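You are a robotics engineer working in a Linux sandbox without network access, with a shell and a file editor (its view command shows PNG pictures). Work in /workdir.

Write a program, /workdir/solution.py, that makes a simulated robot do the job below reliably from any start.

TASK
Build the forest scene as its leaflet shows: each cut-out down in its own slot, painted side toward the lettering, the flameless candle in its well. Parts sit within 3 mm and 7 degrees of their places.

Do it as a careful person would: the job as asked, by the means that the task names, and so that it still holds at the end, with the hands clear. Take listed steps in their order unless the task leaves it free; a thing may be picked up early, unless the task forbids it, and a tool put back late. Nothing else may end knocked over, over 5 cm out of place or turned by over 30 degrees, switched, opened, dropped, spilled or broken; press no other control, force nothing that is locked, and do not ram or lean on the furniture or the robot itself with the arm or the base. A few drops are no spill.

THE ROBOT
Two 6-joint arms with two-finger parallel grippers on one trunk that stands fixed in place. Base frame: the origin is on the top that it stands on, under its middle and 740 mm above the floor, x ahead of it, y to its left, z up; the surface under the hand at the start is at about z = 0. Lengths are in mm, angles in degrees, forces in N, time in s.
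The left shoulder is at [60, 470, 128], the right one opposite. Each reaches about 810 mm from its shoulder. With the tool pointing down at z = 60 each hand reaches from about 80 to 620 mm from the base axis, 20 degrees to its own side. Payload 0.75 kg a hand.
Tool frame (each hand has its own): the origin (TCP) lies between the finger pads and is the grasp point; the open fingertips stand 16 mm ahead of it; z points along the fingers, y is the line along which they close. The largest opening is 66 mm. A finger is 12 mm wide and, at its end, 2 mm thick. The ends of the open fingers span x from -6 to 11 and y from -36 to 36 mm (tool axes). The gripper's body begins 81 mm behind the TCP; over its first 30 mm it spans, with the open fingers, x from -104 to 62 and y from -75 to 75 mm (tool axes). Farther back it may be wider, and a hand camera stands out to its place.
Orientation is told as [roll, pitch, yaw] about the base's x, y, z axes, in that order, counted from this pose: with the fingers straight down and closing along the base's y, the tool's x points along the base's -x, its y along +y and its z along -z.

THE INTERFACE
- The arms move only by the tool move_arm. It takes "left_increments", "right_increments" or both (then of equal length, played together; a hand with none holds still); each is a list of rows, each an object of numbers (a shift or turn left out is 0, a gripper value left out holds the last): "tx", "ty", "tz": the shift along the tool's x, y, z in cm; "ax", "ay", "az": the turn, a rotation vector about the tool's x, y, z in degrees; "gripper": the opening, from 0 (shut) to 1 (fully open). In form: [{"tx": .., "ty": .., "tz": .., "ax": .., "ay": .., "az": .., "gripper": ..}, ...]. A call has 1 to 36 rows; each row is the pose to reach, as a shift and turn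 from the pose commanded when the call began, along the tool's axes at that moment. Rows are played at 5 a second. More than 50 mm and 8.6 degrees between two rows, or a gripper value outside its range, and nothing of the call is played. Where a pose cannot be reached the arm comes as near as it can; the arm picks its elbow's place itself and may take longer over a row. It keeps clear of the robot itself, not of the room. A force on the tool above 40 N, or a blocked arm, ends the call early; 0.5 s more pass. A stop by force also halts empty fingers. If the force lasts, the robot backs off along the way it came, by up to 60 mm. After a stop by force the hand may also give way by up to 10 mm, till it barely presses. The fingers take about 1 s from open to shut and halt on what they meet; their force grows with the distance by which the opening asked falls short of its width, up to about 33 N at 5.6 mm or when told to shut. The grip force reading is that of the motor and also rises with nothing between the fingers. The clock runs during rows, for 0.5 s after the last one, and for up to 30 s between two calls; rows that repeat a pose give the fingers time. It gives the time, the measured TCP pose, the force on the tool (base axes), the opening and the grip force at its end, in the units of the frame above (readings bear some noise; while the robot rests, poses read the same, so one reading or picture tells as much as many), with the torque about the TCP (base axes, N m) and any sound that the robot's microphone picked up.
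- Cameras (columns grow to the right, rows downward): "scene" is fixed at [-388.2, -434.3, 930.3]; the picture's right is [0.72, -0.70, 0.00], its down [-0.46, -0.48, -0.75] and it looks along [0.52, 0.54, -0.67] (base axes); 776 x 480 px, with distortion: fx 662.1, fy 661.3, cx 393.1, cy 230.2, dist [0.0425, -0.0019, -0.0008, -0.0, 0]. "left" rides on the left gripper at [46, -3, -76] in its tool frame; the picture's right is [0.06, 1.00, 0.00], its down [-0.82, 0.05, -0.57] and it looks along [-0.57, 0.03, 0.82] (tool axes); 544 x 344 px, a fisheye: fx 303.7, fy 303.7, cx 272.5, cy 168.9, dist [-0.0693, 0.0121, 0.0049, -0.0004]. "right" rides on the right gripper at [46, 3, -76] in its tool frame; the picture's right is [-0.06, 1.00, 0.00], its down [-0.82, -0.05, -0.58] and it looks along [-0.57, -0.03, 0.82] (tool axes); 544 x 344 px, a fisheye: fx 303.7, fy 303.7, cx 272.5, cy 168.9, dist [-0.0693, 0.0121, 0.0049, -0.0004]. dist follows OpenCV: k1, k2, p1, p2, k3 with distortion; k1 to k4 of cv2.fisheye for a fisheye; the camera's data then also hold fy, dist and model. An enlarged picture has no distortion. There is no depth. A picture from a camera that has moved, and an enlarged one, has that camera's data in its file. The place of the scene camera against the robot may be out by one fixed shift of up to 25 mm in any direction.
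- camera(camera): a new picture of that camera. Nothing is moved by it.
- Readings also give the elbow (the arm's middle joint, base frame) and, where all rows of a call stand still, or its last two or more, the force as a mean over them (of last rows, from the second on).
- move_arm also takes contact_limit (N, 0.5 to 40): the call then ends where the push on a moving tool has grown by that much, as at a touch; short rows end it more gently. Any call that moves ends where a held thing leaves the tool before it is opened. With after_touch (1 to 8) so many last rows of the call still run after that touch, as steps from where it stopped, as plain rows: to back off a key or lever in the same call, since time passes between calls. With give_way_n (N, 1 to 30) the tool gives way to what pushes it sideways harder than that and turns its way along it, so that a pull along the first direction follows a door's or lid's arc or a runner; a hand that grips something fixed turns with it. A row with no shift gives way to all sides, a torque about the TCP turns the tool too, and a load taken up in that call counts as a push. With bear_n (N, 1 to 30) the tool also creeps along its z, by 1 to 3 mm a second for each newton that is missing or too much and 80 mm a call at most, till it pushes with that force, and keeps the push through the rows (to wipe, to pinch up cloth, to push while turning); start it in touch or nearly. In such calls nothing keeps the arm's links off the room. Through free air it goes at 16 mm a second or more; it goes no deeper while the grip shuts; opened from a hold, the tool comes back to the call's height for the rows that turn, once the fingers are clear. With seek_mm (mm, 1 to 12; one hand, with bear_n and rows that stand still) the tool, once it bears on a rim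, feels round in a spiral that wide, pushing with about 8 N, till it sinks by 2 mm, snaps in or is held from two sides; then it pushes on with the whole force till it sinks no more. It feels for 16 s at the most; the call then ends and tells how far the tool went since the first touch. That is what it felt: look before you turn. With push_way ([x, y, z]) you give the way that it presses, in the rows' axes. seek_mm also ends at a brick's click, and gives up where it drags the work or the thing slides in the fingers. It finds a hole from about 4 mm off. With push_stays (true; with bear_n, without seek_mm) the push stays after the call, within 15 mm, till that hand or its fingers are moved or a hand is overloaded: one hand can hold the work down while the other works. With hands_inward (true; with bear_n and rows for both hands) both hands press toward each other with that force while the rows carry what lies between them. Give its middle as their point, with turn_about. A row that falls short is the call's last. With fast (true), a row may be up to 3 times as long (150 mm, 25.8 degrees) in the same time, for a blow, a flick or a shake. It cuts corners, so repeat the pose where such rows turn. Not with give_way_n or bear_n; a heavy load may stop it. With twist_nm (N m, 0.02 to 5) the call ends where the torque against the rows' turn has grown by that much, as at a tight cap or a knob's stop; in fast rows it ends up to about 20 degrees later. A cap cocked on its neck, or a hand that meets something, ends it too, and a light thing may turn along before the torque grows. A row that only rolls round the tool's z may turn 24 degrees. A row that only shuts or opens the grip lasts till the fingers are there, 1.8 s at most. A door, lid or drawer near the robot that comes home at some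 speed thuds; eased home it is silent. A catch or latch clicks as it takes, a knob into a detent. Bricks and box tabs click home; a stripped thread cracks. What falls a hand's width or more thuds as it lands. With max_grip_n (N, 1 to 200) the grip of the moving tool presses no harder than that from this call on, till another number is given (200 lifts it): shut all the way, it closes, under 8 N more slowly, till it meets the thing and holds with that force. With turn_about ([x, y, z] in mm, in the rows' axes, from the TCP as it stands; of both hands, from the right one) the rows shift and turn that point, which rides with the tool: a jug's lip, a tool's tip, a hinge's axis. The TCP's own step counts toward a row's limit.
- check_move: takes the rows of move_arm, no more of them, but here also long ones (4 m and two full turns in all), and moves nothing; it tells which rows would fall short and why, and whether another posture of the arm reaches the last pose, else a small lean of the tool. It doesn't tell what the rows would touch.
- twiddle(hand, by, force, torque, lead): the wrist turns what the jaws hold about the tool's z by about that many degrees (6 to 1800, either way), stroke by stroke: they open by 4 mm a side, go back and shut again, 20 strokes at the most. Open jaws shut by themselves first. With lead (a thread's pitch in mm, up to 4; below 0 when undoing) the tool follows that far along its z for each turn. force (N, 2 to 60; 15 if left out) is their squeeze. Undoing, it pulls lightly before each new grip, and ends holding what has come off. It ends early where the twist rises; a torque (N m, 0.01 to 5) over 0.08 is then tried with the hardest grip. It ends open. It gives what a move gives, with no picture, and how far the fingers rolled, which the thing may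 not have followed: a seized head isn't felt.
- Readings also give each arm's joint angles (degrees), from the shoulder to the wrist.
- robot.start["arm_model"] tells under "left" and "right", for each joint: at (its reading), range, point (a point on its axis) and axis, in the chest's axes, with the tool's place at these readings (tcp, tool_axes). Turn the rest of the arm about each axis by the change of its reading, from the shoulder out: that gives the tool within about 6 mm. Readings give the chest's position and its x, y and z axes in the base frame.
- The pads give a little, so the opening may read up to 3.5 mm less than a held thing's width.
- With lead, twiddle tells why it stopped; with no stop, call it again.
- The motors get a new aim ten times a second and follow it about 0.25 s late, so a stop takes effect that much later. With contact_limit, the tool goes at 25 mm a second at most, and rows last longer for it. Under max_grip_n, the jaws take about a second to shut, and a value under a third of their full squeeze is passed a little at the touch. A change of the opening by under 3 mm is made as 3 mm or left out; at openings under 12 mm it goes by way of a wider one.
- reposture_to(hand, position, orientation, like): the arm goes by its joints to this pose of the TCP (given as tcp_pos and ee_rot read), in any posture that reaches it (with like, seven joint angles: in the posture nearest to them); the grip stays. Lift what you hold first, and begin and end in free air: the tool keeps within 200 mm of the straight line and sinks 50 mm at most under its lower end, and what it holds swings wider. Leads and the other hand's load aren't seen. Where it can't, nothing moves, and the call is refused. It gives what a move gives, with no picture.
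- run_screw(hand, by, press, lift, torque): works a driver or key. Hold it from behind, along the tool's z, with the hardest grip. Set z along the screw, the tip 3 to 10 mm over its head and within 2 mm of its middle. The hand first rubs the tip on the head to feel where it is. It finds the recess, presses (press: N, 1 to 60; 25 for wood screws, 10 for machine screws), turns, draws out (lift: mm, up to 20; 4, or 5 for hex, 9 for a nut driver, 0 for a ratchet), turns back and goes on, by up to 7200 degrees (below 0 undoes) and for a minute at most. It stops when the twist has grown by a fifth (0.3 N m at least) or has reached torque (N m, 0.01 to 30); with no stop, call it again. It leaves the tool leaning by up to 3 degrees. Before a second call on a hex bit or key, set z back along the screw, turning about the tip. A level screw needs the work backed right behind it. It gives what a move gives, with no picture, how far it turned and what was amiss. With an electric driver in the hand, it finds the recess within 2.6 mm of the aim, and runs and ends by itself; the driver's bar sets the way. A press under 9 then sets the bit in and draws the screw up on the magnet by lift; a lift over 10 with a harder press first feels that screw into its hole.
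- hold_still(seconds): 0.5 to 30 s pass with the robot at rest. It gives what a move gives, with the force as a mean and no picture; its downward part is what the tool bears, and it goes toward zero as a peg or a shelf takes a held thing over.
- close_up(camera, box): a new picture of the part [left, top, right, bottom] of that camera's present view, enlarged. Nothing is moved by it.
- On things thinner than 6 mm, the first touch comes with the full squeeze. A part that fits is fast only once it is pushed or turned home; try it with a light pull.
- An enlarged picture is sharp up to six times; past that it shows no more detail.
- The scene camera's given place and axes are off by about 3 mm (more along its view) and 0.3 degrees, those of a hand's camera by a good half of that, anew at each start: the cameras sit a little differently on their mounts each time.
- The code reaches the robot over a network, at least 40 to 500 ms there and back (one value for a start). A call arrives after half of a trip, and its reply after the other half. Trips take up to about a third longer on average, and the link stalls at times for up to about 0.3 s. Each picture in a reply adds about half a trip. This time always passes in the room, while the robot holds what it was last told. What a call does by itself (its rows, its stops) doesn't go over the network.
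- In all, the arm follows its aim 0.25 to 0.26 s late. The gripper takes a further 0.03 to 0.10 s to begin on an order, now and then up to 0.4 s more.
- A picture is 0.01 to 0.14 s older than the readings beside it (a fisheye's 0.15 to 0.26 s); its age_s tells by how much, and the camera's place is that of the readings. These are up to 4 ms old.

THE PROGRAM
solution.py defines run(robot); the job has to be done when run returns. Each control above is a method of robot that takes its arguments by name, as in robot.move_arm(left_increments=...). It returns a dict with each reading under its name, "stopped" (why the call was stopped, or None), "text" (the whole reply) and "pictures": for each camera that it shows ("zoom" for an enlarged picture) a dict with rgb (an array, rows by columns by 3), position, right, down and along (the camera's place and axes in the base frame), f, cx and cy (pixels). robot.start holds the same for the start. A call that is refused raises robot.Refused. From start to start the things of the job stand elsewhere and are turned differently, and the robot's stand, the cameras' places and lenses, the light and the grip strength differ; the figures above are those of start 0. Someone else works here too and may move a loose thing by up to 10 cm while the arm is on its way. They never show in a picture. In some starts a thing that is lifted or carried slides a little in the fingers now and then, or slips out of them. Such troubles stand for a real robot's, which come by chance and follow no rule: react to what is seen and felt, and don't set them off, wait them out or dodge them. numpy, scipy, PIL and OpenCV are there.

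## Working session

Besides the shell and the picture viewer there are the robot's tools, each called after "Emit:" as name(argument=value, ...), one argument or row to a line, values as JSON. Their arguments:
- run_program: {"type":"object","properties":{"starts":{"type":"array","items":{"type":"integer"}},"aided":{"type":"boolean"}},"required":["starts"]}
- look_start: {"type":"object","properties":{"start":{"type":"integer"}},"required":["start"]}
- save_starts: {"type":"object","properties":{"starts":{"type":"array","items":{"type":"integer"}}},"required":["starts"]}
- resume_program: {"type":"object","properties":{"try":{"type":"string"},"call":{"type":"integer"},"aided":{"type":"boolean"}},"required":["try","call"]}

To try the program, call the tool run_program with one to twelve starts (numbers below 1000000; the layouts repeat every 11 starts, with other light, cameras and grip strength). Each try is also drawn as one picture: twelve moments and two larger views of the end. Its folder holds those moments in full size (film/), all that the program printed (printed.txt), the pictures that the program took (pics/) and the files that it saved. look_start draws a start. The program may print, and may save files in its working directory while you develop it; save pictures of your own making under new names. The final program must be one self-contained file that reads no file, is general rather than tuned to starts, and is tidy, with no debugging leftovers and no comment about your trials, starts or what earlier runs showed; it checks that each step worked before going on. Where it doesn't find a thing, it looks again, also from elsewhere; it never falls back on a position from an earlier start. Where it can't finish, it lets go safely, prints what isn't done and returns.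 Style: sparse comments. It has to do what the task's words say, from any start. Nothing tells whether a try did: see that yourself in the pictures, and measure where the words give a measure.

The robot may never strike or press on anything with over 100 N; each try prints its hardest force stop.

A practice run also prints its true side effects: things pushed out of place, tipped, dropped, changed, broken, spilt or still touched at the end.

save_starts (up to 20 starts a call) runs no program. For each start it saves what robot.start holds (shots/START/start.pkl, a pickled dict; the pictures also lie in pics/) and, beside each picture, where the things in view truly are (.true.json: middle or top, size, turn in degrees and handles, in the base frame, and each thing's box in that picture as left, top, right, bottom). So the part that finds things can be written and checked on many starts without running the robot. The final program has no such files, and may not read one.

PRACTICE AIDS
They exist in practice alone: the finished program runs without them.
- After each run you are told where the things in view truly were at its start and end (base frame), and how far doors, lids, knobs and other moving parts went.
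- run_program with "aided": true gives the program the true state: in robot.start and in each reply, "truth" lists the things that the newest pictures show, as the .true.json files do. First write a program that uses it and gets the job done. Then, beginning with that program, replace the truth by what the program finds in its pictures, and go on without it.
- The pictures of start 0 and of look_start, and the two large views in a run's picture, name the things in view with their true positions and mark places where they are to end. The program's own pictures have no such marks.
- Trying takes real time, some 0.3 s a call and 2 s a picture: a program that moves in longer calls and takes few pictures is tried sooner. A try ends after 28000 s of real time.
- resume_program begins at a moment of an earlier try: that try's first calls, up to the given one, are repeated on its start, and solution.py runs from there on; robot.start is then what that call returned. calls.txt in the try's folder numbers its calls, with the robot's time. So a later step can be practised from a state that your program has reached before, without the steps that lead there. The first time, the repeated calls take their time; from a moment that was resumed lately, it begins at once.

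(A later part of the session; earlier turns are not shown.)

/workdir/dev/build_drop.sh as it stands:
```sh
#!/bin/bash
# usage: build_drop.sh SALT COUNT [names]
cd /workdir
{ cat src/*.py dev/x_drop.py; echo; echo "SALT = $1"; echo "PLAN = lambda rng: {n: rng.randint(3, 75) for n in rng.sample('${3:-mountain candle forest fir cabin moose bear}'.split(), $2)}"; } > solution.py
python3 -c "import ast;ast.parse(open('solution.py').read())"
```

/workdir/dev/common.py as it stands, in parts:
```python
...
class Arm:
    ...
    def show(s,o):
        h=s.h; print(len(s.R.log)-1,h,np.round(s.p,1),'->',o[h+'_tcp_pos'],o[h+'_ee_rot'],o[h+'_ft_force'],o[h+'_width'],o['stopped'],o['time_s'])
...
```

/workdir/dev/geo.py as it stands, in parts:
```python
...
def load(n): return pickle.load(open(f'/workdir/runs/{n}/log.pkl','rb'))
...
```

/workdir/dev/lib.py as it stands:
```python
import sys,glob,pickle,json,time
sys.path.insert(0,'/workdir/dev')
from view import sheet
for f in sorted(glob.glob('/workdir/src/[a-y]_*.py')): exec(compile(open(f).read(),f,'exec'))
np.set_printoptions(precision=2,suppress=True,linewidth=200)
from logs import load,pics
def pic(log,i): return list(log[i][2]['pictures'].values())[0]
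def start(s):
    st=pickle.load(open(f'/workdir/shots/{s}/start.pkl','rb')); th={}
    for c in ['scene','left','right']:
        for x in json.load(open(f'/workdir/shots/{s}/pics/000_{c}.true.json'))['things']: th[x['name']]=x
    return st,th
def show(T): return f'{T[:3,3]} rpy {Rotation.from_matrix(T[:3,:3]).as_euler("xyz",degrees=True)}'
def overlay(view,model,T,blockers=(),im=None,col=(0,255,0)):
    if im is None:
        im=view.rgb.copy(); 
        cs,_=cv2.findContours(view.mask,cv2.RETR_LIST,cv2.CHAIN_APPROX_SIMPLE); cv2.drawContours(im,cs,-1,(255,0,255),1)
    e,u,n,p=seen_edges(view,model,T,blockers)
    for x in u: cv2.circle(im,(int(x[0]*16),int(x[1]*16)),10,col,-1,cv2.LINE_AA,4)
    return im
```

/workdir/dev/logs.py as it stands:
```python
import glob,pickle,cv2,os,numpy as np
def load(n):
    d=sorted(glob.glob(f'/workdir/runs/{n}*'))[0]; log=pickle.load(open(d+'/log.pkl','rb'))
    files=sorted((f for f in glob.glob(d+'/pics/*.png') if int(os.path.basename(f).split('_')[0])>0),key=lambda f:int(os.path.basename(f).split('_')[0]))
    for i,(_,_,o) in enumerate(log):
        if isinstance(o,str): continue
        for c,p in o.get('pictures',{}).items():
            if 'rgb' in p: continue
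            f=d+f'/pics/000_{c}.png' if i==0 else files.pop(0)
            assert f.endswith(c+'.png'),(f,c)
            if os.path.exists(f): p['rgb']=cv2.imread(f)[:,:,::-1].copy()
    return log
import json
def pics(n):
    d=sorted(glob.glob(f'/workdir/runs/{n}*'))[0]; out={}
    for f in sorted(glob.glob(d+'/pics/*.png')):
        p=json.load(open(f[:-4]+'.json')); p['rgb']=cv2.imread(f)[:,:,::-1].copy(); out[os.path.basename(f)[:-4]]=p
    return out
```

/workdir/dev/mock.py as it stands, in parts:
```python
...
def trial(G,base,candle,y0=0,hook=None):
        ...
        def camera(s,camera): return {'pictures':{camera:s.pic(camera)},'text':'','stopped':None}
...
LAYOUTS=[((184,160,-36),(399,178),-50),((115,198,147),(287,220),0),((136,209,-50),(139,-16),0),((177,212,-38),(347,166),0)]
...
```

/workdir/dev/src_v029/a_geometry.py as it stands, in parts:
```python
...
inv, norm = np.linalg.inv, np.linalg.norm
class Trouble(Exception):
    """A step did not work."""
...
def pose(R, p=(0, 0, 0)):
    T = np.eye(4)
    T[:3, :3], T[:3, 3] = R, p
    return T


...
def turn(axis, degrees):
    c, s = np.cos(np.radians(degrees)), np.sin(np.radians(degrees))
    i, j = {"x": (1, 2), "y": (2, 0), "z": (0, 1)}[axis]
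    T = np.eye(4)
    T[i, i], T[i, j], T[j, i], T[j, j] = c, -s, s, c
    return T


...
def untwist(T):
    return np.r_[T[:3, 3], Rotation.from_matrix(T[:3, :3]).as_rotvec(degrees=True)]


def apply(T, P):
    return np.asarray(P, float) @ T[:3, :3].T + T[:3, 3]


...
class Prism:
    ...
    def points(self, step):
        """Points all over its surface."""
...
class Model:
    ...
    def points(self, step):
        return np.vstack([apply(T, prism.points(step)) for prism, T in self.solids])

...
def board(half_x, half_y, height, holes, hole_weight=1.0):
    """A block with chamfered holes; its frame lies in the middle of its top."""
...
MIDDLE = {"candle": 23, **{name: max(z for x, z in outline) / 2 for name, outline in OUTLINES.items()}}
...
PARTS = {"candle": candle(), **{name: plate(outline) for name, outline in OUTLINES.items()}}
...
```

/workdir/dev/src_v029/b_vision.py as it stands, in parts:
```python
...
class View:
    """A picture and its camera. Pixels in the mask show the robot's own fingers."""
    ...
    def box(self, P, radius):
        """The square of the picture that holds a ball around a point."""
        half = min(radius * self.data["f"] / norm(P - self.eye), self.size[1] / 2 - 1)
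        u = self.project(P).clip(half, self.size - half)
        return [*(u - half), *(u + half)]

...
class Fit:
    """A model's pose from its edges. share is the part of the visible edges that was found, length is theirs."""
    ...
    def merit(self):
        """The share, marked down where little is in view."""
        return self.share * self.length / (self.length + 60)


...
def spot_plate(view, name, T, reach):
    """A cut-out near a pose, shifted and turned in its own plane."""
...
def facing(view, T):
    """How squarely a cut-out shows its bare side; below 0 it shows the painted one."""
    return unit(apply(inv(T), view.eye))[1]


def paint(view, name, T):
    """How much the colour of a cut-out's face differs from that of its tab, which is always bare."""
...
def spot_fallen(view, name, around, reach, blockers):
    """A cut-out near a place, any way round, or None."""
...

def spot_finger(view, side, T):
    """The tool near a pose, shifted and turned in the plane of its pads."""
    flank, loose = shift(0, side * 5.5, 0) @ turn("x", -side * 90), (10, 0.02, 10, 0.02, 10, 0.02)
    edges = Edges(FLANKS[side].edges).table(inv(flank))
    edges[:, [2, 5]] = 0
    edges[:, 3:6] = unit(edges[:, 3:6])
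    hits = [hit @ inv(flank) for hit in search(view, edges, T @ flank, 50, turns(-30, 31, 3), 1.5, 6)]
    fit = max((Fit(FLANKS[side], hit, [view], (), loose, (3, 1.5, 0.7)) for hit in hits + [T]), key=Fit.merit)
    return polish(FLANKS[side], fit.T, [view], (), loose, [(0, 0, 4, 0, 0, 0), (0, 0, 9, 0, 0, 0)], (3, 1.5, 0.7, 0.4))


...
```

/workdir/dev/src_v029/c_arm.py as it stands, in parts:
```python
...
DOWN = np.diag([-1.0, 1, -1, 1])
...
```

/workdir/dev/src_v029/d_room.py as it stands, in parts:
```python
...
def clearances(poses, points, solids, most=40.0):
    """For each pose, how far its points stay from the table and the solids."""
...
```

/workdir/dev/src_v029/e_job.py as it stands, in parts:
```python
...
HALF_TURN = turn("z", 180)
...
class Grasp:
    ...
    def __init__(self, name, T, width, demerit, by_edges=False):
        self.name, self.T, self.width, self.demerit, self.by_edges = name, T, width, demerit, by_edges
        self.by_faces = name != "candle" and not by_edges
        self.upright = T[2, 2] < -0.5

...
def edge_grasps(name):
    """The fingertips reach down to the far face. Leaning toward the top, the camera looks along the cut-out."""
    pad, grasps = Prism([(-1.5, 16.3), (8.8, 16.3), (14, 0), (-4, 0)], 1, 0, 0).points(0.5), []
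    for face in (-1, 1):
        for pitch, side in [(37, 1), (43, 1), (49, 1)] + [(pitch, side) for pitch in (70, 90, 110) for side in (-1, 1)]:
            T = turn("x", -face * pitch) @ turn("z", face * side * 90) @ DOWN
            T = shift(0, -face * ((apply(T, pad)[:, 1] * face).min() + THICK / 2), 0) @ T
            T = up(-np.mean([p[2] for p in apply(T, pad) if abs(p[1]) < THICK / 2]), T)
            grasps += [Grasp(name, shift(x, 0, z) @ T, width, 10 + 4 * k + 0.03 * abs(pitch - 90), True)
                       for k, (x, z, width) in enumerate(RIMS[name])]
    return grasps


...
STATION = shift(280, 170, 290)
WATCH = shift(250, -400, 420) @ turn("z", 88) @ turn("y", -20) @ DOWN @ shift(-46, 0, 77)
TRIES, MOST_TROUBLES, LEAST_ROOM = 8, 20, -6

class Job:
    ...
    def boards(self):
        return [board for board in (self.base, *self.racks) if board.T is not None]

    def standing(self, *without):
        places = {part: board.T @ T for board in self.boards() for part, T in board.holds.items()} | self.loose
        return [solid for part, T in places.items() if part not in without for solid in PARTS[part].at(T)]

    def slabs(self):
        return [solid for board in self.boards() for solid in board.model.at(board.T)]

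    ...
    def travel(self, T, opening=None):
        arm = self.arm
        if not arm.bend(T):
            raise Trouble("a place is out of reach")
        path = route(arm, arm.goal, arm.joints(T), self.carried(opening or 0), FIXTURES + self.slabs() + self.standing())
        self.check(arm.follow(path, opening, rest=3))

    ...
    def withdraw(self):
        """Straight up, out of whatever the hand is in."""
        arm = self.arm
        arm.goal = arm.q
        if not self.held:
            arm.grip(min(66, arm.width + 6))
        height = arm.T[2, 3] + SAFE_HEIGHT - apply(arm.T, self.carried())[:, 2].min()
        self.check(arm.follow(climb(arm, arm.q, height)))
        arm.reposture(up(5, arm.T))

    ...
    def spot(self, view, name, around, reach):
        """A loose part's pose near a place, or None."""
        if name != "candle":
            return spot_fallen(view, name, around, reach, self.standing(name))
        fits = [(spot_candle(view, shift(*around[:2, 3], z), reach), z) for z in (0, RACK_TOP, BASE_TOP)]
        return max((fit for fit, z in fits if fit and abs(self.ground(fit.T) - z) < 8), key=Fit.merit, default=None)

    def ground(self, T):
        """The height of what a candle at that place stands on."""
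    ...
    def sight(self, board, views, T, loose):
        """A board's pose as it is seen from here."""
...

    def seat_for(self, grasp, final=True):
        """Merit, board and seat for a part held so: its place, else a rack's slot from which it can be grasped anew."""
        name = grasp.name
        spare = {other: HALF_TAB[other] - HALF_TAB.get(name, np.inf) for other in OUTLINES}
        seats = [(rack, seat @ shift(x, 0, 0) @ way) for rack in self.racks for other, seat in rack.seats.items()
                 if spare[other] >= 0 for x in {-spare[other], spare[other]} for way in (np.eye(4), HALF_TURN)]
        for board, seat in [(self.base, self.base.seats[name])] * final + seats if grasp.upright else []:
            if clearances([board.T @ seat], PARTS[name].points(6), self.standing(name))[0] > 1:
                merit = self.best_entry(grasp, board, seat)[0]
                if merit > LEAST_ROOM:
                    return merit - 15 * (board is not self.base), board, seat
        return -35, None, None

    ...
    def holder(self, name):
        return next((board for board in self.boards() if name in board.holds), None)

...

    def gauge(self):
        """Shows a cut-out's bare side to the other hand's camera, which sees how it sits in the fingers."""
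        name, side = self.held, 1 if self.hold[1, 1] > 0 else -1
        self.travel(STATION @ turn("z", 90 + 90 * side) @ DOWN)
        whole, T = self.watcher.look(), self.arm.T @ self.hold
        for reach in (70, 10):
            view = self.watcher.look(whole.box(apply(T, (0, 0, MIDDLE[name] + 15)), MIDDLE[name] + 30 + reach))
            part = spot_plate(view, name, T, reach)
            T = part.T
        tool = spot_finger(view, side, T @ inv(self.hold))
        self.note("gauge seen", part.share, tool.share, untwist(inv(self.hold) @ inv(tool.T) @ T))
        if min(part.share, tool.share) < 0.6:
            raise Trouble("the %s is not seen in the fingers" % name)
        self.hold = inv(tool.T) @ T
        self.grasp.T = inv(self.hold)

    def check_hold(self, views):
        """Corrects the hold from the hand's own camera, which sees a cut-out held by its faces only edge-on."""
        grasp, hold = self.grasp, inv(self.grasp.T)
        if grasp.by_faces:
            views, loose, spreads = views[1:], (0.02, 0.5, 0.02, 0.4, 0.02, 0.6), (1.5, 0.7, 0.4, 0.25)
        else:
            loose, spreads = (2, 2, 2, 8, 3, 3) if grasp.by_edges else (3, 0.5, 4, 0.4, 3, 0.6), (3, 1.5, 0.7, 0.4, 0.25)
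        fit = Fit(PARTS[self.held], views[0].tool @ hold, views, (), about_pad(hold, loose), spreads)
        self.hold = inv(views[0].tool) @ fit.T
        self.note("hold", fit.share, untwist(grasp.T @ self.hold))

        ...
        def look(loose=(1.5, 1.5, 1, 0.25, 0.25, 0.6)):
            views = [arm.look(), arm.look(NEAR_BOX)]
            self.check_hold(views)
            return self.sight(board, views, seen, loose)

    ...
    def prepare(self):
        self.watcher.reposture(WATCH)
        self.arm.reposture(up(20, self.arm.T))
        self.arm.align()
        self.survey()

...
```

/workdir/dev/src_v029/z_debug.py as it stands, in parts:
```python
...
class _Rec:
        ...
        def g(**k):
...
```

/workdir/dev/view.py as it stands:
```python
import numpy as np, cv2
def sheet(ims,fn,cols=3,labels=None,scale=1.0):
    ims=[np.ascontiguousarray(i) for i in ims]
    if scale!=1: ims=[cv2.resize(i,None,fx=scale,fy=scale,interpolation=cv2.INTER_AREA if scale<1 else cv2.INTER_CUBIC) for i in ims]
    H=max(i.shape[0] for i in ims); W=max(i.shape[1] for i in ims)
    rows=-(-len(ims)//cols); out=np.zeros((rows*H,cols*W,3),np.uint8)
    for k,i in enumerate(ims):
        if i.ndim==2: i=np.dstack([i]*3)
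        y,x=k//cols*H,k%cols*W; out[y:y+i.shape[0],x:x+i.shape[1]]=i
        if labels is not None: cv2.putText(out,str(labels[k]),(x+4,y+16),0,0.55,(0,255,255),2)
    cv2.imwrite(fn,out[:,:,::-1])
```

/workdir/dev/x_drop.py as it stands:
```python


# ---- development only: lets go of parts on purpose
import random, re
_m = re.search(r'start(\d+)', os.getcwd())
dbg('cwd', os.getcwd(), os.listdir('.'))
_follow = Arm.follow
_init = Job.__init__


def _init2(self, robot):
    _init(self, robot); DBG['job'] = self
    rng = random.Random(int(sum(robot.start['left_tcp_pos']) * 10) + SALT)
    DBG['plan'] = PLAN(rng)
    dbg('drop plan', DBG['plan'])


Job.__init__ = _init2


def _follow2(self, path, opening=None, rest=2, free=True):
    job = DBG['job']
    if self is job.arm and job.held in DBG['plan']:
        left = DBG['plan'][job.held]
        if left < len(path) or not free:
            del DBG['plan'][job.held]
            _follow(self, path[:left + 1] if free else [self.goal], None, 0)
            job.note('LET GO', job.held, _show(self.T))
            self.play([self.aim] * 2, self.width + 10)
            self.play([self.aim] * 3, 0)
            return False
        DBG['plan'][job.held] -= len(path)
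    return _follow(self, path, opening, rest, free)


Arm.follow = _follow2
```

```bash
cd /workdir && cat dev/bench_gauge.py | head -50; cat dev/mc_fall.py; cat dev/mock.py | head -80
```

```text
exec(open('/workdir/dev/lib.py').read())
import re
rng=np.random.default_rng(0)
for run in sys.argv[1:]:
    log=load(run); d=glob.glob(f'/workdir/runs/{run}*')[0]; L=open(d+'/debug.txt').read().split('\n'); n=0
    for j,l in enumerate(L):
        m=re.match(r'\[(\d+)\] gauge seen',l)
        if not m: continue
        i=int(m[1]); n+=1
        if n>7: break
        fits=[x for x in L[:j] if x.startswith(f'   fit[{i}]')]
        def P(x):
            v=[float(t) for t in re.findall(r'-?\d+\.\d+',x.split(' at ')[1])]; return pose(Rotation.from_euler('xyz',v[3:],degrees=True).as_matrix(),v[:3])
        best=max((x for x in fits if ' model ' in x),key=lambda x:float(x.split('share')[1].split()[0]))
        T=P(best); v=View(pic(log,i)); side=1 if apply(inv(T),v.eye)[1]>0 else -1
        out=[]
        for k in range(4):
            T0=T@twist(np.array([rng.uniform(-20,20),0,rng.uniform(-10,30),0,rng.uniform(-15,15),0]))
            t=time.time(); f=spot_finger(v,side,T0); e=untwist(inv(T)@f.T); out.append(f'{f.share:.2f} {e[0]:5.1f} {e[2]:5.1f} {e[4]:5.1f} |')
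        print(run,i,*out,'%.2f'%(time.time()-t))
import sys; sys.path.insert(0,'/workdir/dev')
from mock import *
import io,contextlib
G=make(False); g=type('g',(),G); rng=np.random.default_rng(int(sys.argv[1]))
for k in range(int(sys.argv[2])):
    y0=rng.choice([0,-50])
    racks=[g.shift(290,400+y0,16)@g.turn('z',-90),g.shift(290,y0,16)@g.turn('z',-90)]
    while True:
        b=(rng.uniform(98,204),rng.uniform(150,214)+y0*.6,rng.uniform(-180,180)); c=(rng.uniform(120,410),rng.uniform(-150,330))
        B=g.shift(b[0],b[1],30)@g.turn('z',b[2])
        other=g.FIXTURES+[s for m,T in zip(g.RACK_BOARDS,racks) for s in m.at(T)]
        P=g.BASE.points(6); P=P[P[:,2]>-22]
        if g.clearances([B],P,other)[0]>4 and g.clearances([g.shift(*c,12)],g.PARTS['candle'].points(6)*[1,1,.1],other+g.BASE.at(B))[0]>11: break
    rob,job=trial(G,b,c,y0); job.prepare()
    name=rng.choice([n for n in g.ORDER if n!='candle'])
    for n in g.ORDER[:g.ORDER.index(name)+1]:
        if job.holder(n): del job.holder(n).holds[n]
        if n!=name: job.base.holds[n]=job.base.seats[n]; job.done.add(n)
    face=rng.choice([-1,1]); pts=g.PARTS[name].points(5)
    while True:
        xy=rng.uniform((130,0),(380,400)); z=job.ground(g.shift(*xy,0))
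        T=g.shift(*xy,z+3.2)@g.turn('z',rng.uniform(0,360))@g.turn('x',90*face)@g.shift(0,0,-g.MIDDLE[name])
        if g.clearances([T],pts,g.FIXTURES+job.slabs()+job.standing())[0]>0: break
    job.W[name]=T; job.last_seen[name]=T
    if len(sys.argv)>3 and k!=int(sys.argv[3]): continue
    if len(sys.argv)>3: job.attempt=lambda f,*a: f(*a)
    ev=[]; t=time.process_time()
    def wrap(n):
        f=getattr(job,n)
        def w(*a):
            r=f(*a)
            if n=='pinch': ev.append(f"pinch({'E' if job.grasp.by_edges else 'F'}{np.degrees(np.arccos(-job.grasp.T[2,2])):.0f})")
            elif n=='put': ev.append('put-'+a[0].name+('' if a[1][0,0]>0 else '-rev'))
            else: ev.append(n)
            return r
        setattr(job,n,w)
    for n in ('pinch','put','set_down'): wrap(n)
    f=io.StringIO()
    with contextlib.redirect_stdout(f):
        for _ in range(5):
            job.attempt(job.build,name)
            if name in job.done: break
    print(sys.argv[1],k,f'{name:8s}',np.round(xy).astype(int),f'z{z:.0f} face {face:2d}','OK ' if name in job.done else 'FAIL',*ev,f'cpu {time.process_time()-t:.0f}',sorted(set(f.getvalue().strip().split('\n'))),flush=True)
"""Kinematic mock: perfect arm, perfect vision. Tests logic, reach and routes."""
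import sys,glob,numpy as np,traceback,time
def make(debug=False):
    G={'__name__':'replay'}
    exec(compile(''.join(open(f).read() for f in sorted(glob.glob('/workdir/src/*.py' if debug else '/workdir/src/[a-y]_*.py'))),'sol','exec'),G)
    for n in ('note',):
        if not hasattr(G['Job'],n): setattr(G['Job'],n,lambda *a,**k:None)
    G['Arm'].lag=lambda s,q,w: np.zeros(6)
    return G
def trial(G,base,candle,y0=0,hook=None):
    g=type('g',(),G); inv=np.linalg.inv; R=g.Rotation
    W={'base':g.shift(base[0],base[1],30)@g.turn('z',base[2]),'racks':[g.shift(290,400+y0,16)@g.turn('z',-90),g.shift(290,y0,16)@g.turn('z',-90)],'candle':g.shift(*candle,0)}
    class Rob:
        class Refused(Exception): pass
        def __init__(s):
            s.T={'left':g.shift(280,361,285)@g.DOWN,'right':g.shift(290,2,219)@g.DOWN}; s.w=66; s.start=s.reply(); s.start['pictures']={'scene':s.pic('scene')}; s.n=0; s.t=0; s.poses=[]
        def reply(s):
            o={'time_s':0,'stopped':None,'text':'','left_width':s.w,'right_width':66,'left_ft_force':[0,0,0]}
            for k,T in s.T.items(): o[k+'_tcp_pos']=T[:3,3].tolist(); o[k+'_ee_rot']=R.from_matrix((T@g.DOWN)[:3,:3]).as_euler('xyz',degrees=True).tolist()
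            return o
        def pic(s,c):
            T=s.T['left']@g.pose(R.from_euler("xyz",(-35.12,-0.03,86.54),degrees=True).as_matrix(),(46.65,-3.43,-76.9)) if c=='left' else g.pose(np.array([[0.72,-0.70,0],[-0.46,-0.48,-0.75],[0.52,0.54,-0.67]]).T,(-388,-434,930))
            return dict(rgb=np.zeros((344,544,3) if c=='left' else (480,776,3),np.uint8),position=T[:3,3],right=T[:3,0],down=T[:3,1],along=T[:3,2],f=303 if c=='left' else 662,cx=272 if c=='left' else 388,cy=170 if c=='left' else 240)
        def reposture_to(s,hand,position,orientation,like): s.T[hand]=g.pose(R.from_euler('xyz',orientation,degrees=True).as_matrix(),position)@g.DOWN; return s.reply()
        def move_arm(s,left_increments,**k):
            s.n+=1; s.t+=0.8+0.2*len(left_increments); T0=s.T['left']
            for r in left_increments:
                s.T['left']=T0@g.twist(np.array([r['tx']*10,r['ty']*10,r['tz']*10,r['ax'],r['ay'],r['az']])); s.poses.append(s.T['left'])
            if 'gripper' in r: s.w=r['gripper']*66 or s.grasp.width-.8
            if hook: hook(s,W)
            return s.reply()
        def camera(s,camera): return {'pictures':{camera:s.pic(camera)},'text':'','stopped':None}
        def close_up(s,camera,box): return {'pictures':{'zoom':s.pic(camera)},'text':'','stopped':None}
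        def hold_still(s,seconds): return s.reply()
    class F:
        def __init__(s,model,T,views=(),blockers=(),loose=None,spreads=None,start=None):
            s.T=T if start is None else start; s.share=1.; s.length=900.; s.cov=np.eye(6)*.01; s.info=np.eye(6)*100
            if model is G['BASE'] and np.linalg.norm((T-W['base'])[:2,3])>12: s.share=.2
        def merit(s): return s.share
    G['Fit']=F
    G['spot_board']=lambda v,b,*a,**k: F(None,W['base'] if b.name=='base' else W['racks'][0 if 'bear' in b.seats else 1])
    G['spot_plate']=lambda v,n,T,*a,**k: F(None,T)
    G['spot_finger']=lambda v,side,T: F(None,T)
    G['polish']=lambda m,T,*a,**k: F(None,T)
    G['spot_seated']=lambda v,n,T,*a,**k: F(None,T)
    G['spot_candle']=lambda v,*a,**k: F(None,W['candle'])
    G['spot_fallen']=lambda v,n,*a,**k: F(None,W[n])
    rob=Rob(); rob.job=None
    job=rob.job=G['Job'](G['_Rec'](rob) if '_Rec' in G else rob)
    ch=job.choose
    def choose(*a):
        c=ch(*a); rob.grasp=c[0]; return c
    job.choose=choose; job.W=W
    return rob,job
LAYOUTS=[((184,160,-36),(399,178),-50),((115,198,147),(287,220),0),((136,209,-50),(139,-16),0),((177,212,-38),(347,166),0)]
if __name__=='__main__':
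    G=make(True)
    for b,c,y in LAYOUTS:
        rob,job=trial(G,b,c,y); t=time.time()
        try: job.work(); print(b,'ok',len(job.done),rob.n,round(rob.t),round(time.time()-t,1))
        except Exception: traceback.print_exc()
```

```bash
cd /workdir && cat > dev/bench_paint.py <<'E'
exec(open('/workdir/dev/lib.py').read())
import re
for run in sys.argv[1:]:
    log=load(run); d=glob.glob(f'/workdir/runs/{run}*')[0]; L=open(d+'/debug.txt').read().split('\n'); out=[]
    for j,l in enumerate(L):
        m=re.match(r'\[(\d+)\] gauge seen',l)
        if not m: continue
        i=int(m[1])
        fits=[x for x in L[:j] if x.startswith(f'   fit[{i}]') and ' model ' not in x]
        if not fits: continue
        def P(x):
            v=[float(t) for t in re.findall(r'-?\d+\.\d+',x.split(' at ')[1])]; return pose(Rotation.from_euler('xyz',v[3:],degrees=True).as_matrix(),v[:3])
        name=fits[-1].split()[1]; T=P(fits[-1]); v=View(pic(log,i))
        out.append(f'{name[:3]} {paint(v,name,T):.2f}')
    print(run,*out,flush=True)
E
timeout 500 python3 dev/bench_paint.py 029_start16 029_start17 029_start18 029_start19 029_start20 029_start21 029_start22 029_start23 029_start24 029_start25 029_start26 030_start8
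```

```text
029_start16 mou 0.07 for 0.18 fir 0.17 cab 0.22 moo 0.02 bea 0.14
029_start17 mou 0.05 for 0.26 fir 0.11 cab 0.34 moo 0.05 bea 0.30
029_start18 mou 0.14 mou 0.12 for 0.21 for 0.19 fir 0.19 cab 0.09 moo 0.07 bea 0.19
029_start19 mou 0.07 for 0.09 fir 0.06 fir 0.08 cab 0.09 moo 0.05 bea 0.28
029_start20 mou 0.15 for 0.19 fir 0.13 cab 0.11 moo 0.08 bea 0.14
029_start21 mou 0.18 for 0.19 mou 0.13 fir 0.23 cab 0.21 moo 0.21 bea 0.30
029_start22 mou 0.18 for 0.24 fir 0.21 cab 0.15 moo 0.05 bea 0.17
029_start23 mou 0.09 for 0.14 fir 0.19 cab 0.21 moo 0.02 bea 0.19
029_start24 mou 0.07 for 0.18 fir 0.12 cab 0.21 moo 0.01 bea 0.21
029_start25 mou 0.10 for 0.22 fir 0.14 cab 0.22 moo 0.50 bea 0.13
029_start26 mou 0.21 for 0.22 fir 0.17 cab 0.24 moo 0.05 bea 0.23
030_start8 mou 0.05 for 0.09 for 0.16 fir 0.06 fir 0.05 cab 1.65 cab 1.73 moo 0.14 bea 0.26
```

```bash
cd /workdir && python3 - <<'E'
p='src/e_job.py'; s=open(p).read()
old=s[s.index("    def gauge(self):"):s.index("    def check_hold(self, views):")]
new='''    def show(self, hold):
        """Turns a cut-out's back to the other hand's camera. Gives how painted that looks, and the hold or None."""
        name, side = self.held, 1 if hold[1, 1] > 0 else -1
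        self.travel(STATION @ turn("z", 90 + 90 * side) @ DOWN)
        whole, T = self.watcher.look(), self.arm.T @ hold
        for reach in (70, 10):
            view = self.watcher.look(whole.box(apply(T, (0, 0, MIDDLE[name] + 15)), MIDDLE[name] + 30 + reach))
            part = spot_plate(view, name, T, reach)
            T = part.T
        tool = spot_finger(view, side, T @ inv(hold))
        self.note("gauge seen", part.share, tool.share, paint(view, name, T), untwist(inv(hold) @ inv(tool.T) @ T))
        return (paint(view, name, T), inv(tool.T) @ T) if min(part.share, tool.share) > 0.6 else (np.inf, None)

    def gauge(self):
        """Finds how a cut-out sits in the fingers, and makes sure which of its sides is the painted one."""
        sights = [self.show(self.hold)]
        if sights[0][0] > PAINTED:
            sights.append(self.show(self.hold @ HALF_TURN))
        _, hold = min(sights, key=lambda sight: sight[0])
        if hold is None:
            raise Trouble("the %s is not seen in the fingers" % self.held)
        self.hold, self.grasp.T = hold, inv(hold)

'''
s=s.replace(old,new)
s=s.replace("TRIES, MOST_TROUBLES, LEAST_ROOM = 8, 20, -6","TRIES, MOST_TROUBLES, LEAST_ROOM, PAINTED = 8, 20, -6, 0.55")
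s=s.replace("self.upright = T[2, 2] < -0.5","self.upright = T[2, 2] < -0.38")
s=s.replace('''    for face in (-1, 1):
        for pitch, side in [(37, 1), (43, 1), (49, 1)] + [(pitch, side) for pitch in (70, 90, 110) for side in (-1, 1)]:
''','''    leans = (66,) if name == "forest" else (37, 43, 49)  # the trees' thin tips need more of the pads
    for face in (-1, 1):
        for pitch, side in [(pitch, 1) for pitch in leans] + [(pitch, side) for pitch in (70, 90, 110) for side in (-1, 1)]:
''')
s=s.replace('''        if name != "candle":
            return spot_fallen(view, name, around, reach, self.standing(name))
''','''        if name != "candle":
            slots = [board.T @ board.seats[name] for board in self.boards() if name in board.seats]
            fits = [spot_slotted(view, name, T, self.slabs() + self.standing(name)) for T in slots]
            fits.append(spot_fallen(view, name, around, reach, self.standing(name)))
            return max(filter(None, fits), key=Fit.merit, default=None)
''')
s=s.replace('''            if clearances([board.T @ seat], PARTS[name].points(6), self.standing(name))[0] > 1:
''','''            if self.is_free(name, board.T @ seat):
''')
s=s.replace('''    def seat_for(self, grasp, final=True):''','''    def is_free(self, name, place):
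        return clearances([place], PARTS[name].points(6), self.standing(name))[0] > 1

    def seat_for(self, grasp, final=True):''')
s=s.replace('''            if not self.held:
                if not self.holder(name) and name not in self.loose:
''','''            if not self.held:
                if not self.is_free(name, self.base.T @ self.base.seats[name]):
                    raise Trouble("something is in the place of the " + name)
                if not self.holder(name) and name not in self.loose:
''')
open(p,'w').write(s)
p='src/b_vision.py'; s=open(p).read()
s=s.replace('''def spot_finger(view, side, T):''','''def spot_slotted(view, name, seat, blockers):
    """A cut-out that has dropped into a slot, or None."""
    fit = Fit(PARTS[name], seat, [view], blockers, (8, 5), (6, 4, 3, 1.5, 0.8, 0.5))
    return fit if fit.merit() > 0.6 and abs(facing(view, fit.T)) > 0.2 else None


def spot_finger(view, side, T):''')
open(p,'w').write(s)
E
sed -i "s/    G\['spot_fallen'\]=/    G['spot_slotted']=lambda *a: None; G['paint']=lambda *a: 0.1\n    G['spot_fallen']=/" dev/mock.py
timeout 300 python3 dev/mock.py; (timeout 280 python3 dev/mc_fall.py 5 14 > /tmp/f5.txt & timeout 280 python3 dev/mc_fall.py 6 14 > /tmp/f6.txt; wait); cat /tmp/f5.txt /tmp/f6.txt | cut -c1-190
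```

```text
The forest scene is built.
(184, 160, -36) ok 7 135 470 8.5
The forest scene is built.
(115, 198, 147) ok 7 125 403 8.9
The forest scene is built.
(136, 209, -50) ok 7 131 449 8.8
The forest scene is built.
(177, 212, -38) ok 7 134 465 8.7
5 0 moose    [239 390] z16 face  1 OK  pinch(E43) put-rack-rev pinch(F9) put-base cpu 3 ['']
5 1 bear     [198 352] z16 face  1 OK  pinch(E90) set_down pinch(E49) put-rack-rev pinch(F0) put-base cpu 6 ['']
5 2 moose    [308 245] z0 face  1 OK  pinch(E110) set_down pinch(E49) put-rack-rev pinch(F9) put-base cpu 6 ['']
5 3 cabin    [303 279] z16 face  1 OK  pinch(E37) put-rack-rev pinch(F18) put-base cpu 1 ['']
5 4 mountain [365 150] z0 face -1 FAIL cpu 0 ['Trouble: there is no room to grasp the mountain']
5 5 fir      [264 126] z0 face  1 OK  pinch(E110) set_down pinch(E43) put-rack-rev pinch(F18) put-base cpu 6 ['']
5 6 mountain [203 177] z30 face  1 FAIL cpu 0 ['Trouble: there is no room to grasp the mountain']
5 7 moose    [227 379] z16 face -1 OK  pinch(E90) set_down pinch(E49) put-rack pinch(F9) put-base cpu 7 ['']
5 8 bear     [135  27] z0 face  1 OK  pinch(E90) set_down pinch(E49) put-rack-rev pinch(F0) put-base cpu 8 ['']
5 9 mountain [148 210] z30 face  1 FAIL cpu 0 ['Trouble: there is no room to grasp the mountain']
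5 10 fir      [272 322] z16 face  1 OK  pinch(E70) set_down pinch(E49) put-rack-rev pinch(F18) put-base cpu 6 ['']
5 11 forest   [374 147] z0 face -1 FAIL pinch(E90) set_down pinch(E90) set_down pinch(E90) set_down pinch(E90) set_down pinch(E90) set_down cpu 4 ['']
5 12 cabin    [358 354] z16 face -1 OK  pinch(E49) put-base cpu 0 ['']
5 13 bear     [236 220] z0 face -1 OK  pinch(E49) put-base cpu 1 ['']
6 0 cabin    [212 272] z0 face -1 FAIL cpu 1 ['Trouble: there is no room to grasp the cabin']
6 1 moose    [244 216] z0 face  1 OK  pinch(E90) set_down pinch(E43) put-rack-rev pinch(F9) put-base cpu 8 ['']
6 2 forest   [325 331] z16 face  1 FAIL pinch(E90) set_down pinch(E90) set_down pinch(E90) set_down pinch(E90) set_down pinch(E90) set_down cpu 4 ['']
6 3 moose    [348 354] z16 face -1 OK  pinch(E90) set_down pinch(E49) put-base cpu 4 ['']
6 4 moose    [356 223] z0 face -1 OK  pinch(E70) set_down pinch(E49) put-rack pinch(F9) put-base cpu 6 ['']
6 5 fir      [354 376] z16 face  1 OK  pinch(E49) put-rack-rev pinch(F18) put-base cpu 1 ['']
6 6 cabin    [368 141] z0 face -1 OK  pinch(E43) put-base cpu 0 ['']
6 7 mountain [171 168] z30 face -1 FAIL cpu 1 ['Trouble: there is no room to grasp the mountain']
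6 8 cabin    [328 334] z16 face -1 OK  pinch(E37) put-base cpu 0 ['']
6 9 cabin    [349 163] z0 face -1 OK  pinch(E43) put-base cpu 0 ['']
6 10 mountain [143 158] z30 face -1 FAIL cpu 0 ['Trouble: there is no room to grasp the mountain']
6 11 mountain [157  34] z30 face -1 FAIL cpu 0 ['Trouble: there is no room to grasp the mountain']
6 12 cabin    [336  37] z16 face  1 OK  pinch(E90) set_down pinch(E37) put-rack-rev pinch(F18) put-base cpu 3 ['']
6 13 forest   [183 149] z30 face  1 FAIL pinch(E110) set_down pinch(E90) set_down pinch(E90) set_down pinch(E90) set_down pinch(E90) set_down cpu 6 ['']
```

```bash
cd /workdir && cat > /tmp/fe.py <<'E'
import sys; sys.path.insert(0,'/workdir/dev')
import mock,glob,numpy as np
for lean in (49,54,58,62,66):
    src=''.join(open(f).read() for f in sorted(glob.glob('/workdir/src/[a-y]_*.py'))).replace('(66,) if','(%d,) if'%lean)
    G={'__name__':'replay'}; exec(src,G); G['Job'].note=lambda *a:None; G['Arm'].lag=lambda s,q,w: np.zeros(6); g=type('g',(),G)
    for b,c,y in mock.LAYOUTS[:2]:
        rob,job=mock.trial(G,b,c,y); job.prepare()
        for n in ('mountain','forest'): del job.holder(n).holds[n]
        for n in ('mountain','candle'): job.base.holds[n]=job.base.seats[n]
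        print(lean,b,[(round(m,1),bo and bo.name) for m,bo,s in (job.seat_for(x) for x in g.edge_grasps('forest') if x.upright)])
E
timeout 300 python3 /tmp/fe.py
```

```text
49 (184, 160, -36) [(np.float64(-8.8), 'rack'), (np.float64(-8.8), 'rack')]
49 (115, 198, 147) [(np.float64(6.2), 'base'), (np.float64(-8.8), 'rack')]
54 (184, 160, -36) [(np.float64(-11.3), 'rack'), (np.float64(-11.7), 'rack')]
54 (115, 198, 147) [(np.float64(6.1), 'base'), (np.float64(-11.7), 'rack')]
58 (184, 160, -36) [(np.float64(-14.9), 'rack'), (np.float64(-20.8), 'rack')]
58 (115, 198, 147) [(np.float64(6.0), 'base'), (np.float64(-20.9), 'rack')]
62 (184, 160, -36) [(-35, None), (-35, None)]
62 (115, 198, 147) [(np.float64(6.0), 'base'), (-35, None)]
66 (184, 160, -36) [(-35, None), (-35, None)]
66 (115, 198, 147) [(np.float64(5.9), 'base'), (-35, None)]
```

```bash
cd /workdir && sed -i 's/leans = (66,) if name == "forest"/leans = (58, 66) if name == "forest"/' src/e_job.py && dev/build_drop.sh 3 1 "forest" && echo "PAINTED = 0" >> solution.py && tail -5 solution.py
```

```text
Arm.follow = _follow2

SALT = 3
PLAN = lambda rng: {n: rng.randint(3, 75) for n in rng.sample('forest'.split(), 1)}
PAINTED = 0
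```

Emit:
run_program(
  starts=[27,28,29,30],
  aided=true,
)

```text
start 27: the program ran to its end; ended at 687 s after 346 calls; force stops 0; side effects: none; picture: runs/031_start27/film.png
truly, at the start (base frame, mm): slotted scene base middle [98.0, 176.0, 15.0], turned -50.0 degrees; mountain cut-out middle [375.0, 400.0, 77.0], turned -90.0 degrees; forest cut-out middle [375.0, 0.0, 58.0], turned -90.0 degrees; fir cut-out middle [290.0, 30.0, 59.0], turned -90.0 degrees; cabin cut-out middle [290.0, 415.0, 45.0], turned -90.0 degrees; moose cut-out middle [205.0, -22.0, 41.0], turned -90.0 degrees; bear cut-out middle [205.0, 372.0, 30.0], turned -90.0 degrees; flameless candle middle [336.0, 173.0, 23.0], turned -159.0 degrees; brass thumb nut middle [250.0, -440.0, 124.0], turned -67.0 degrees; clamping flange middle [250.0, -440.0, 109.0], turned -90.0 degrees; tan bristle ring middle [250.0, -440.0, 94.0], turned -90.0 degrees; buff middle [250.0, -440.0, 76.0], turned -90.0 degrees; black bristle ring middle [250.0, -440.0, 58.0], turned -90.0 degrees; black bristle ring middle [250.0, -440.0, 40.0], turned -90.0 degrees; brushroll stand middle [250.0, -440.0, 65.0], turned -90.0 degrees; brushroll leaflet middle [544.0, -300.0, 133.0], turned -90.0 degrees
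truly, at the end (base frame, mm): slotted scene base middle [98.0, 176.0, 15.0], turned -50.0 degrees; mountain cut-out middle [139.0, 210.0, 89.0], turned -50.0 degrees; forest cut-out middle [91.0, 211.0, 70.0], turned -50.0 degrees; fir cut-out middle [44.0, 212.0, 71.0], turned -50.0 degrees; cabin cut-out middle [118.0, 124.0, 57.0], turned -50.0 degrees; moose cut-out middle [36.0, 165.0, 53.0], turned -50.0 degrees; bear cut-out middle [85.0, 108.0, 42.0], turned -49.0 degrees; flameless candle middle [149.0, 143.0, 41.0], turned -12.0 degrees; brass thumb nut middle [250.0, -440.0, 124.0], turned -67.0 degrees; clamping flange middle [250.0, -440.0, 109.0], turned -90.0 degrees; tan bristle ring middle [250.0, -440.0, 94.0], turned -90.0 degrees; buff middle [250.0, -440.0, 76.0], turned -90.0 degrees; black bristle ring middle [250.0, -440.0, 58.0], turned -90.0 degrees; black bristle ring middle [250.0, -440.0, 40.0], turned -90.0 degrees; frayed buff middle [255.0, -280.0, 9.0], turned -70.0 degrees; brushroll stand middle [250.0, -440.0, 65.0], turned -90.0 degrees
Trouble: the forest has slipped out of the fingers
The forest scene is built.

start 28: the program ran to its end; ended at 1291 s after 473 calls; force stops 0; side effects: none; picture: runs/031_start28/film.png
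truly, at the start (base frame, mm): slotted scene base middle [136.0, 209.0, 15.0], turned -50.0 degrees; mountain cut-out middle [375.0, 400.0, 77.0], turned -90.0 degrees; forest cut-out middle [375.0, 0.0, 58.0], turned -90.0 degrees; fir cut-out middle [290.0, 30.0, 59.0], turned -90.0 degrees; cabin cut-out middle [290.0, 415.0, 45.0], turned -90.0 degrees; moose cut-out middle [205.0, -22.0, 41.0], turned -90.0 degrees; bear cut-out middle [205.0, 372.0, 30.0], turned -90.0 degrees; flameless candle middle [139.0, -16.0, 23.0], turned 10.0 degrees; brass thumb nut middle [250.0, -441.0, 124.0], turned -64.0 degrees; clamping flange middle [250.0, -441.0, 109.0], turned -90.0 degrees; tan bristle ring middle [250.0, -441.0, 94.0], turned -90.0 degrees; buff middle [250.0, -441.0, 76.0], turned -90.0 degrees; black bristle ring middle [250.0, -441.0, 58.0], turned -90.0 degrees; black bristle ring middle [250.0, -441.0, 40.0], turned -90.0 degrees; brushroll stand middle [250.0, -441.0, 65.0], turned -90.0 degrees; brushroll leaflet middle [544.0, -300.0, 133.0], turned -90.0 degrees
truly, at the end (base frame, mm): slotted scene base middle [116.0, 211.0, 15.0], turned -53.0 degrees; mountain cut-out middle [159.0, 244.0, 89.0], turned -53.0 degrees; forest cut-out middle [243.0, 247.0, 3.0], turned 128.0 degrees; fir cut-out middle [64.0, 249.0, 71.0], turned -53.0 degrees; cabin cut-out middle [134.0, 158.0, 57.0], turned -53.0 degrees; moose cut-out middle [54.0, 204.0, 53.0], turned -53.0 degrees; bear cut-out middle [100.0, 143.0, 42.0], turned -53.0 degrees; flameless candle middle [166.0, 175.0, 41.0], turned 121.0 degrees; brass thumb nut middle [250.0, -441.0, 124.0], turned -64.0 degrees; clamping flange middle [250.0, -441.0, 109.0], turned -90.0 degrees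; tan bristle ring middle [250.0, -441.0, 94.0], turned -90.0 degrees; buff middle [250.0, -441.0, 76.0], turned -90.0 degrees; black bristle ring middle [250.0, -441.0, 58.0], turned -90.0 degrees; black bristle ring middle [250.0, -441.0, 40.0], turned -90.0 degrees; frayed buff middle [255.0, -280.0, 9.0], turned -70.0 degrees; brushroll stand middle [250.0, -441.0, 65.0], turned -90.0 degrees
Trouble: the forest has slipped out of the fingers
Trouble: the forest has slipped out of the fingers
Trouble: the forest is not where it was
Trouble: the grip on the forest failed
Trouble: the grip on the forest failed
Trouble: the forest is not found
Trouble: the fir does not go in
Not done: forest

start 29: the program ran to its end; ended at 800 s after 333 calls; force stops 1, the hardest at 40 N; side effects: none; picture: runs/031_start29/film.png
truly, at the start (base frame, mm): slotted scene base middle [204.0, 203.0, 15.0], turned -53.0 degrees; mountain cut-out middle [375.0, 400.0, 77.0], turned -90.0 degrees; forest cut-out middle [375.0, 0.0, 58.0], turned -90.0 degrees; fir cut-out middle [290.0, 30.0, 59.0], turned -90.0 degrees; cabin cut-out middle [290.0, 415.0, 45.0], turned -90.0 degrees; moose cut-out middle [205.0, -23.0, 41.0], turned -90.0 degrees; bear cut-out middle [205.0, 372.0, 30.0], turned -90.0 degrees; flameless candle middle [369.0, 129.0, 23.0], turned 76.0 degrees; forest scene leaflet middle [520.0, 253.0, 133.0], turned -93.0 degrees; frayed buff middle [255.0, -280.0, 9.0], turned -70.0 degrees; brushroll leaflet middle [544.0, -300.0, 133.0], turned -90.0 degrees; red ski school t-shirt middle [142.0, 760.0, 24.0], its own corners (two of the hem, then the upper outer ends) [[134.0, 790.0, 1.0], [122.0, 768.0, 1.0], [165.0, 711.0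, 1.0], [61.0, 776.0, 7.0]], the middle of its top edge [202.0, 761.0, 10.0], 23% lying open; carousel leaflet middle [513.0, 780.0, 133.0], turned 90.0 degrees; carousel post middle [690.0, 533.0, 80.0], turned 90.0 degrees
truly, at the end (base frame, mm): slotted scene base middle [204.0, 203.0, 15.0], turned -53.0 degrees; mountain cut-out middle [247.0, 236.0, 89.0], turned -53.0 degrees; forest cut-out middle [349.0, 224.0, 3.0], turned -140.0 degrees; fir cut-out middle [152.0, 241.0, 71.0], turned -53.0 degrees; cabin cut-out middle [221.0, 151.0, 57.0], turned -53.0 degrees; moose cut-out middle [141.0, 197.0, 53.0], turned -53.0 degrees; bear cut-out middle [187.0, 136.0, 42.0], turned -53.0 degrees; flameless candle middle [253.0, 168.0, 41.0], turned 38.0 degrees; brass thumb nut middle [250.0, -438.0, 124.0], turned -136.0 degrees; clamping flange middle [250.0, -437.0, 109.0], turned -92.0 degrees; tan bristle ring middle [250.0, -437.0, 94.0], turned -92.0 degrees; buff middle [250.0, -437.0, 76.0], turned -92.0 degrees; black bristle ring middle [250.0, -437.0, 58.0], turned -92.0 degrees; black bristle ring middle [250.0, -437.0, 40.0], turned -92.0 degrees; frayed buff middle [255.0, -280.0, 9.0], turned -70.0 degrees; brushroll stand middle [250.0, -438.0, 65.0], turned -92.0 degrees
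Trouble: the forest has slipped out of the fingers
Trouble: the grip on the forest failed
Trouble: there is no room to grasp the forest
Trouble: there is no room to grasp the forest
Trouble: there is no room to grasp the forest
Trouble: there is no room to grasp the forest
Trouble: there is no room to grasp the forest
Not done: forest

start 30: the program ran to its end; ended at 848 s after 471 calls; force stops 0; side effects: none; picture: runs/031_start30/film.png
truly, at the start (base frame, mm): slotted scene base middle [199.0, 203.0, 15.0], turned 150.0 degrees; mountain cut-out middle [375.0, 400.0, 77.0], turned -90.0 degrees; forest cut-out middle [375.0, 0.0, 58.0], turned -90.0 degrees; fir cut-out middle [290.0, 30.0, 59.0], turned -90.0 degrees; cabin cut-out middle [290.0, 415.0, 45.0], turned -90.0 degrees; moose cut-out middle [205.0, -22.0, 41.0], turned -90.0 degrees; bear cut-out middle [205.0, 372.0, 30.0], turned -90.0 degrees; flameless candle middle [147.0, 31.0, 23.0], turned 138.0 degrees; brass thumb nut middle [251.0, -439.0, 124.0], turned -151.0 degrees; clamping flange middle [251.0, -439.0, 109.0], turned -92.0 degrees; tan bristle ring middle [251.0, -439.0, 94.0], turned -92.0 degrees; buff middle [251.0, -439.0, 76.0], turned -91.0 degrees; black bristle ring middle [251.0, -439.0, 58.0], turned -91.0 degrees; black bristle ring middle [251.0, -439.0, 40.0], turned -91.0 degrees; brushroll stand middle [251.0, -439.0, 65.0], turned -91.0 degrees; brushroll leaflet middle [544.0, -300.0, 133.0], turned -90.0 degrees
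truly, at the end (base frame, mm): slotted scene base middle [199.0, 203.0, 15.0], turned 150.0 degrees; mountain cut-out middle [172.0, 157.0, 89.0], turned 150.0 degrees; forest cut-out middle [217.0, 172.0, 70.0], turned 150.0 degrees; fir cut-out middle [261.0, 188.0, 71.0], turned 150.0 degrees; cabin cut-out middle [163.0, 244.0, 57.0], turned 150.0 degrees; moose cut-out middle [254.0, 234.0, 53.0], turned 150.0 degrees; bear cut-out middle [189.0, 271.0, 42.0], turned 150.0 degrees; flameless candle middle [141.0, 216.0, 41.0], turned 55.0 degrees; brass thumb nut middle [251.0, -439.0, 124.0], turned -151.0 degrees; clamping flange middle [251.0, -439.0, 109.0], turned -92.0 degrees; tan bristle ring middle [251.0, -439.0, 94.0], turned -92.0 degrees; buff middle [251.0, -439.0, 76.0], turned -91.0 degrees; black bristle ring middle [251.0, -439.0, 58.0], turned -91.0 degrees; forest scene leaflet middle [551.0, 312.0, 133.0], turned -92.0 degrees; black bristle ring middle [251.0, -439.0, 40.0], turned -91.0 degrees; frayed buff middle [255.0, -280.0, 9.0], turned -70.0 degrees
Trouble: the arm was stopped on its way
Trouble: the fir does not find its seat
Trouble: the fir does not find its seat
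Trouble: the moose does not find its seat
The forest scene is built.
```

```bash
cd /workdir && for s in 27 28 29 30; do echo == $s; grep -E 'gauge seen|====|TROUBLE|LET GO' runs/031_start$s/debug.txt | sed 's/ base \[.*//; s/  */ /g; s/ F \[[^]]*\]//; s/array//g' | cut -c1-125 | awk '/====/{printf "\n%s %s: ", $1,$3; next} /gauge/{printf "(%s %s p%s) ", $4,$5,$6; next} {printf "%s ", $0}'; echo; done
```

```text
== 27

[17] mountain: (0.94 0.99 p0.08250137) (0.65 0.9 p1.0753987) 
[62] candle: 
[92] forest: [101] LET GO forest [280.16 170.32 289.86] [179.96 0.12 0.14]  [103] TROUBLE the forest has slipped out of the fingers  
[113] forest: (0.91 1.0 p0.20648274) (0.65 0.85 p2.0684667) 
[155] fir: (0.9 0.99 p0.17345802) (0.9 0.91 p1.0233394) 
[202] cabin: (0.92 1.0 p0.1673704) (0.88 0.99 p1.476027) 
[254] moose: (0.9 1.0 p0.025405426) (0.5 0.89 p0.039947394) 
[298] bear: (0.93 1.0 p0.12551315) (0.71 0.68 p2.3351789) 
== 28

[17] mountain: (0.94 1.0 p0.16414313) (0.67 0.97 p1.0408825) 
[66] candle: 
[100] forest: (0.9 1.0 p0.2071622) [113] LET GO forest [278.56 171.60 289.12] [179.74 -0.30 148.32]  [115] TROUBLE the forest has slipped out of the fingers  
[125] forest: [133] TROUBLE the forest has slipped out of the fingers  
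[139] forest: 
[152] forest: [155] TROUBLE the forest is not where it was  
[161] forest: 
[172] forest: [179] TROUBLE the grip on the forest failed  
[193] forest: [200] TROUBLE the grip on the forest failed  [232] TROUBLE the forest is not found  
[235] fir: (0.87 1.0 p0.0904189) (0.87 0.99 p1.1842244) [278] TROUBLE the fir does not go in  (0.88 0.99 p0.13766807) (0.88 0.99 p1.1294366) 
[320] mountain: 
[334] cabin: (0.92 1.0 p0.05597281) (0.88 0.99 p1.3564038) 
[381] moose: (0.87 1.0 p0.011933484) (0.7 0.61 p0.7669557) 
[426] bear: (0.91 1.0 p0.23211212) (0.66 0.85 p2.33878) 
== 29

[17] mountain: (0.94 1.0 p0.11620161) (0.65 0.9 p0.97173715) 
[60] candle: 
[89] forest: (0.92 1.0 p0.19001599) [106] LET GO forest [279.24 170.22 291.92] [179.75 -0.14 40.40]  [108] TROUBLE the forest has slipped out of the fingers  
[114] forest: 
[127] forest: [134] TROUBLE the grip on the forest failed  [140] TROUBLE there is no room to grasp the forest  [143] TROUBLE there is no room to grasp the forest  [146] TROUBLE there is no room to grasp the forest  [149] TROUBLE there is no room to grasp the forest  [152] TROUBLE there is no room to grasp the forest  
[155] fir: (0.87 1.0 p0.10459694) (0.87 1.0 p1.1596829) 
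[199] cabin: (0.92 1.0 p0.21996088) (0.88 1.0 p1.4823312) 
[242] moose: (0.9 1.0 p0.081125624) (0.7 0.83 p1.704888) 
[287] bear: (0.89 1.0 p0.2562486) (0.63 0.76 p2.4652562) 
== 30

[17] mountain: (0.95 1.0 p0.05465498) (0.68 0.99 p1.07868) 
[68] candle: 
[99] forest: [106] LET GO forest [377.37 19.98 120.17] [-179.78 26.72 90.09]  [108] TROUBLE the arm was stopped on its way  (0.96 1.0 p0.14176276) (0.66 0.97 p1.9844472) 
[147] fir: (0.91 0.99 p0.0778466) (0.9 0.97 p0.9964259) [181] TROUBLE the fir does not find its seat  (0.9 0.99 p0.10307839) (0.9 1.0 p0.9978367) [217] TROUBLE the fir does not find its seat  (0.92 1.0 p0.16122976) (0.91 0.99 p1.0035433) 
[261] cabin: (0.93 1.0 p0.18369749) (0.91 0.99 p1.4699609) 
[306] moose: (0.88 1.0 p0.04304691) (0.73 0.91 p0.92337227) [337] TROUBLE the moose does not find its seat  (0.84 1.0 p0.2019322) (0.49 0.9 p1.5047928) 
[376] moose: (0.84 1.0 p0.24457017) (0.5 0.85 p1.4496418) 
[421] bear: (0.91 1.0 p0.27604976) (0.72 0.88 p2.3579676) 
```

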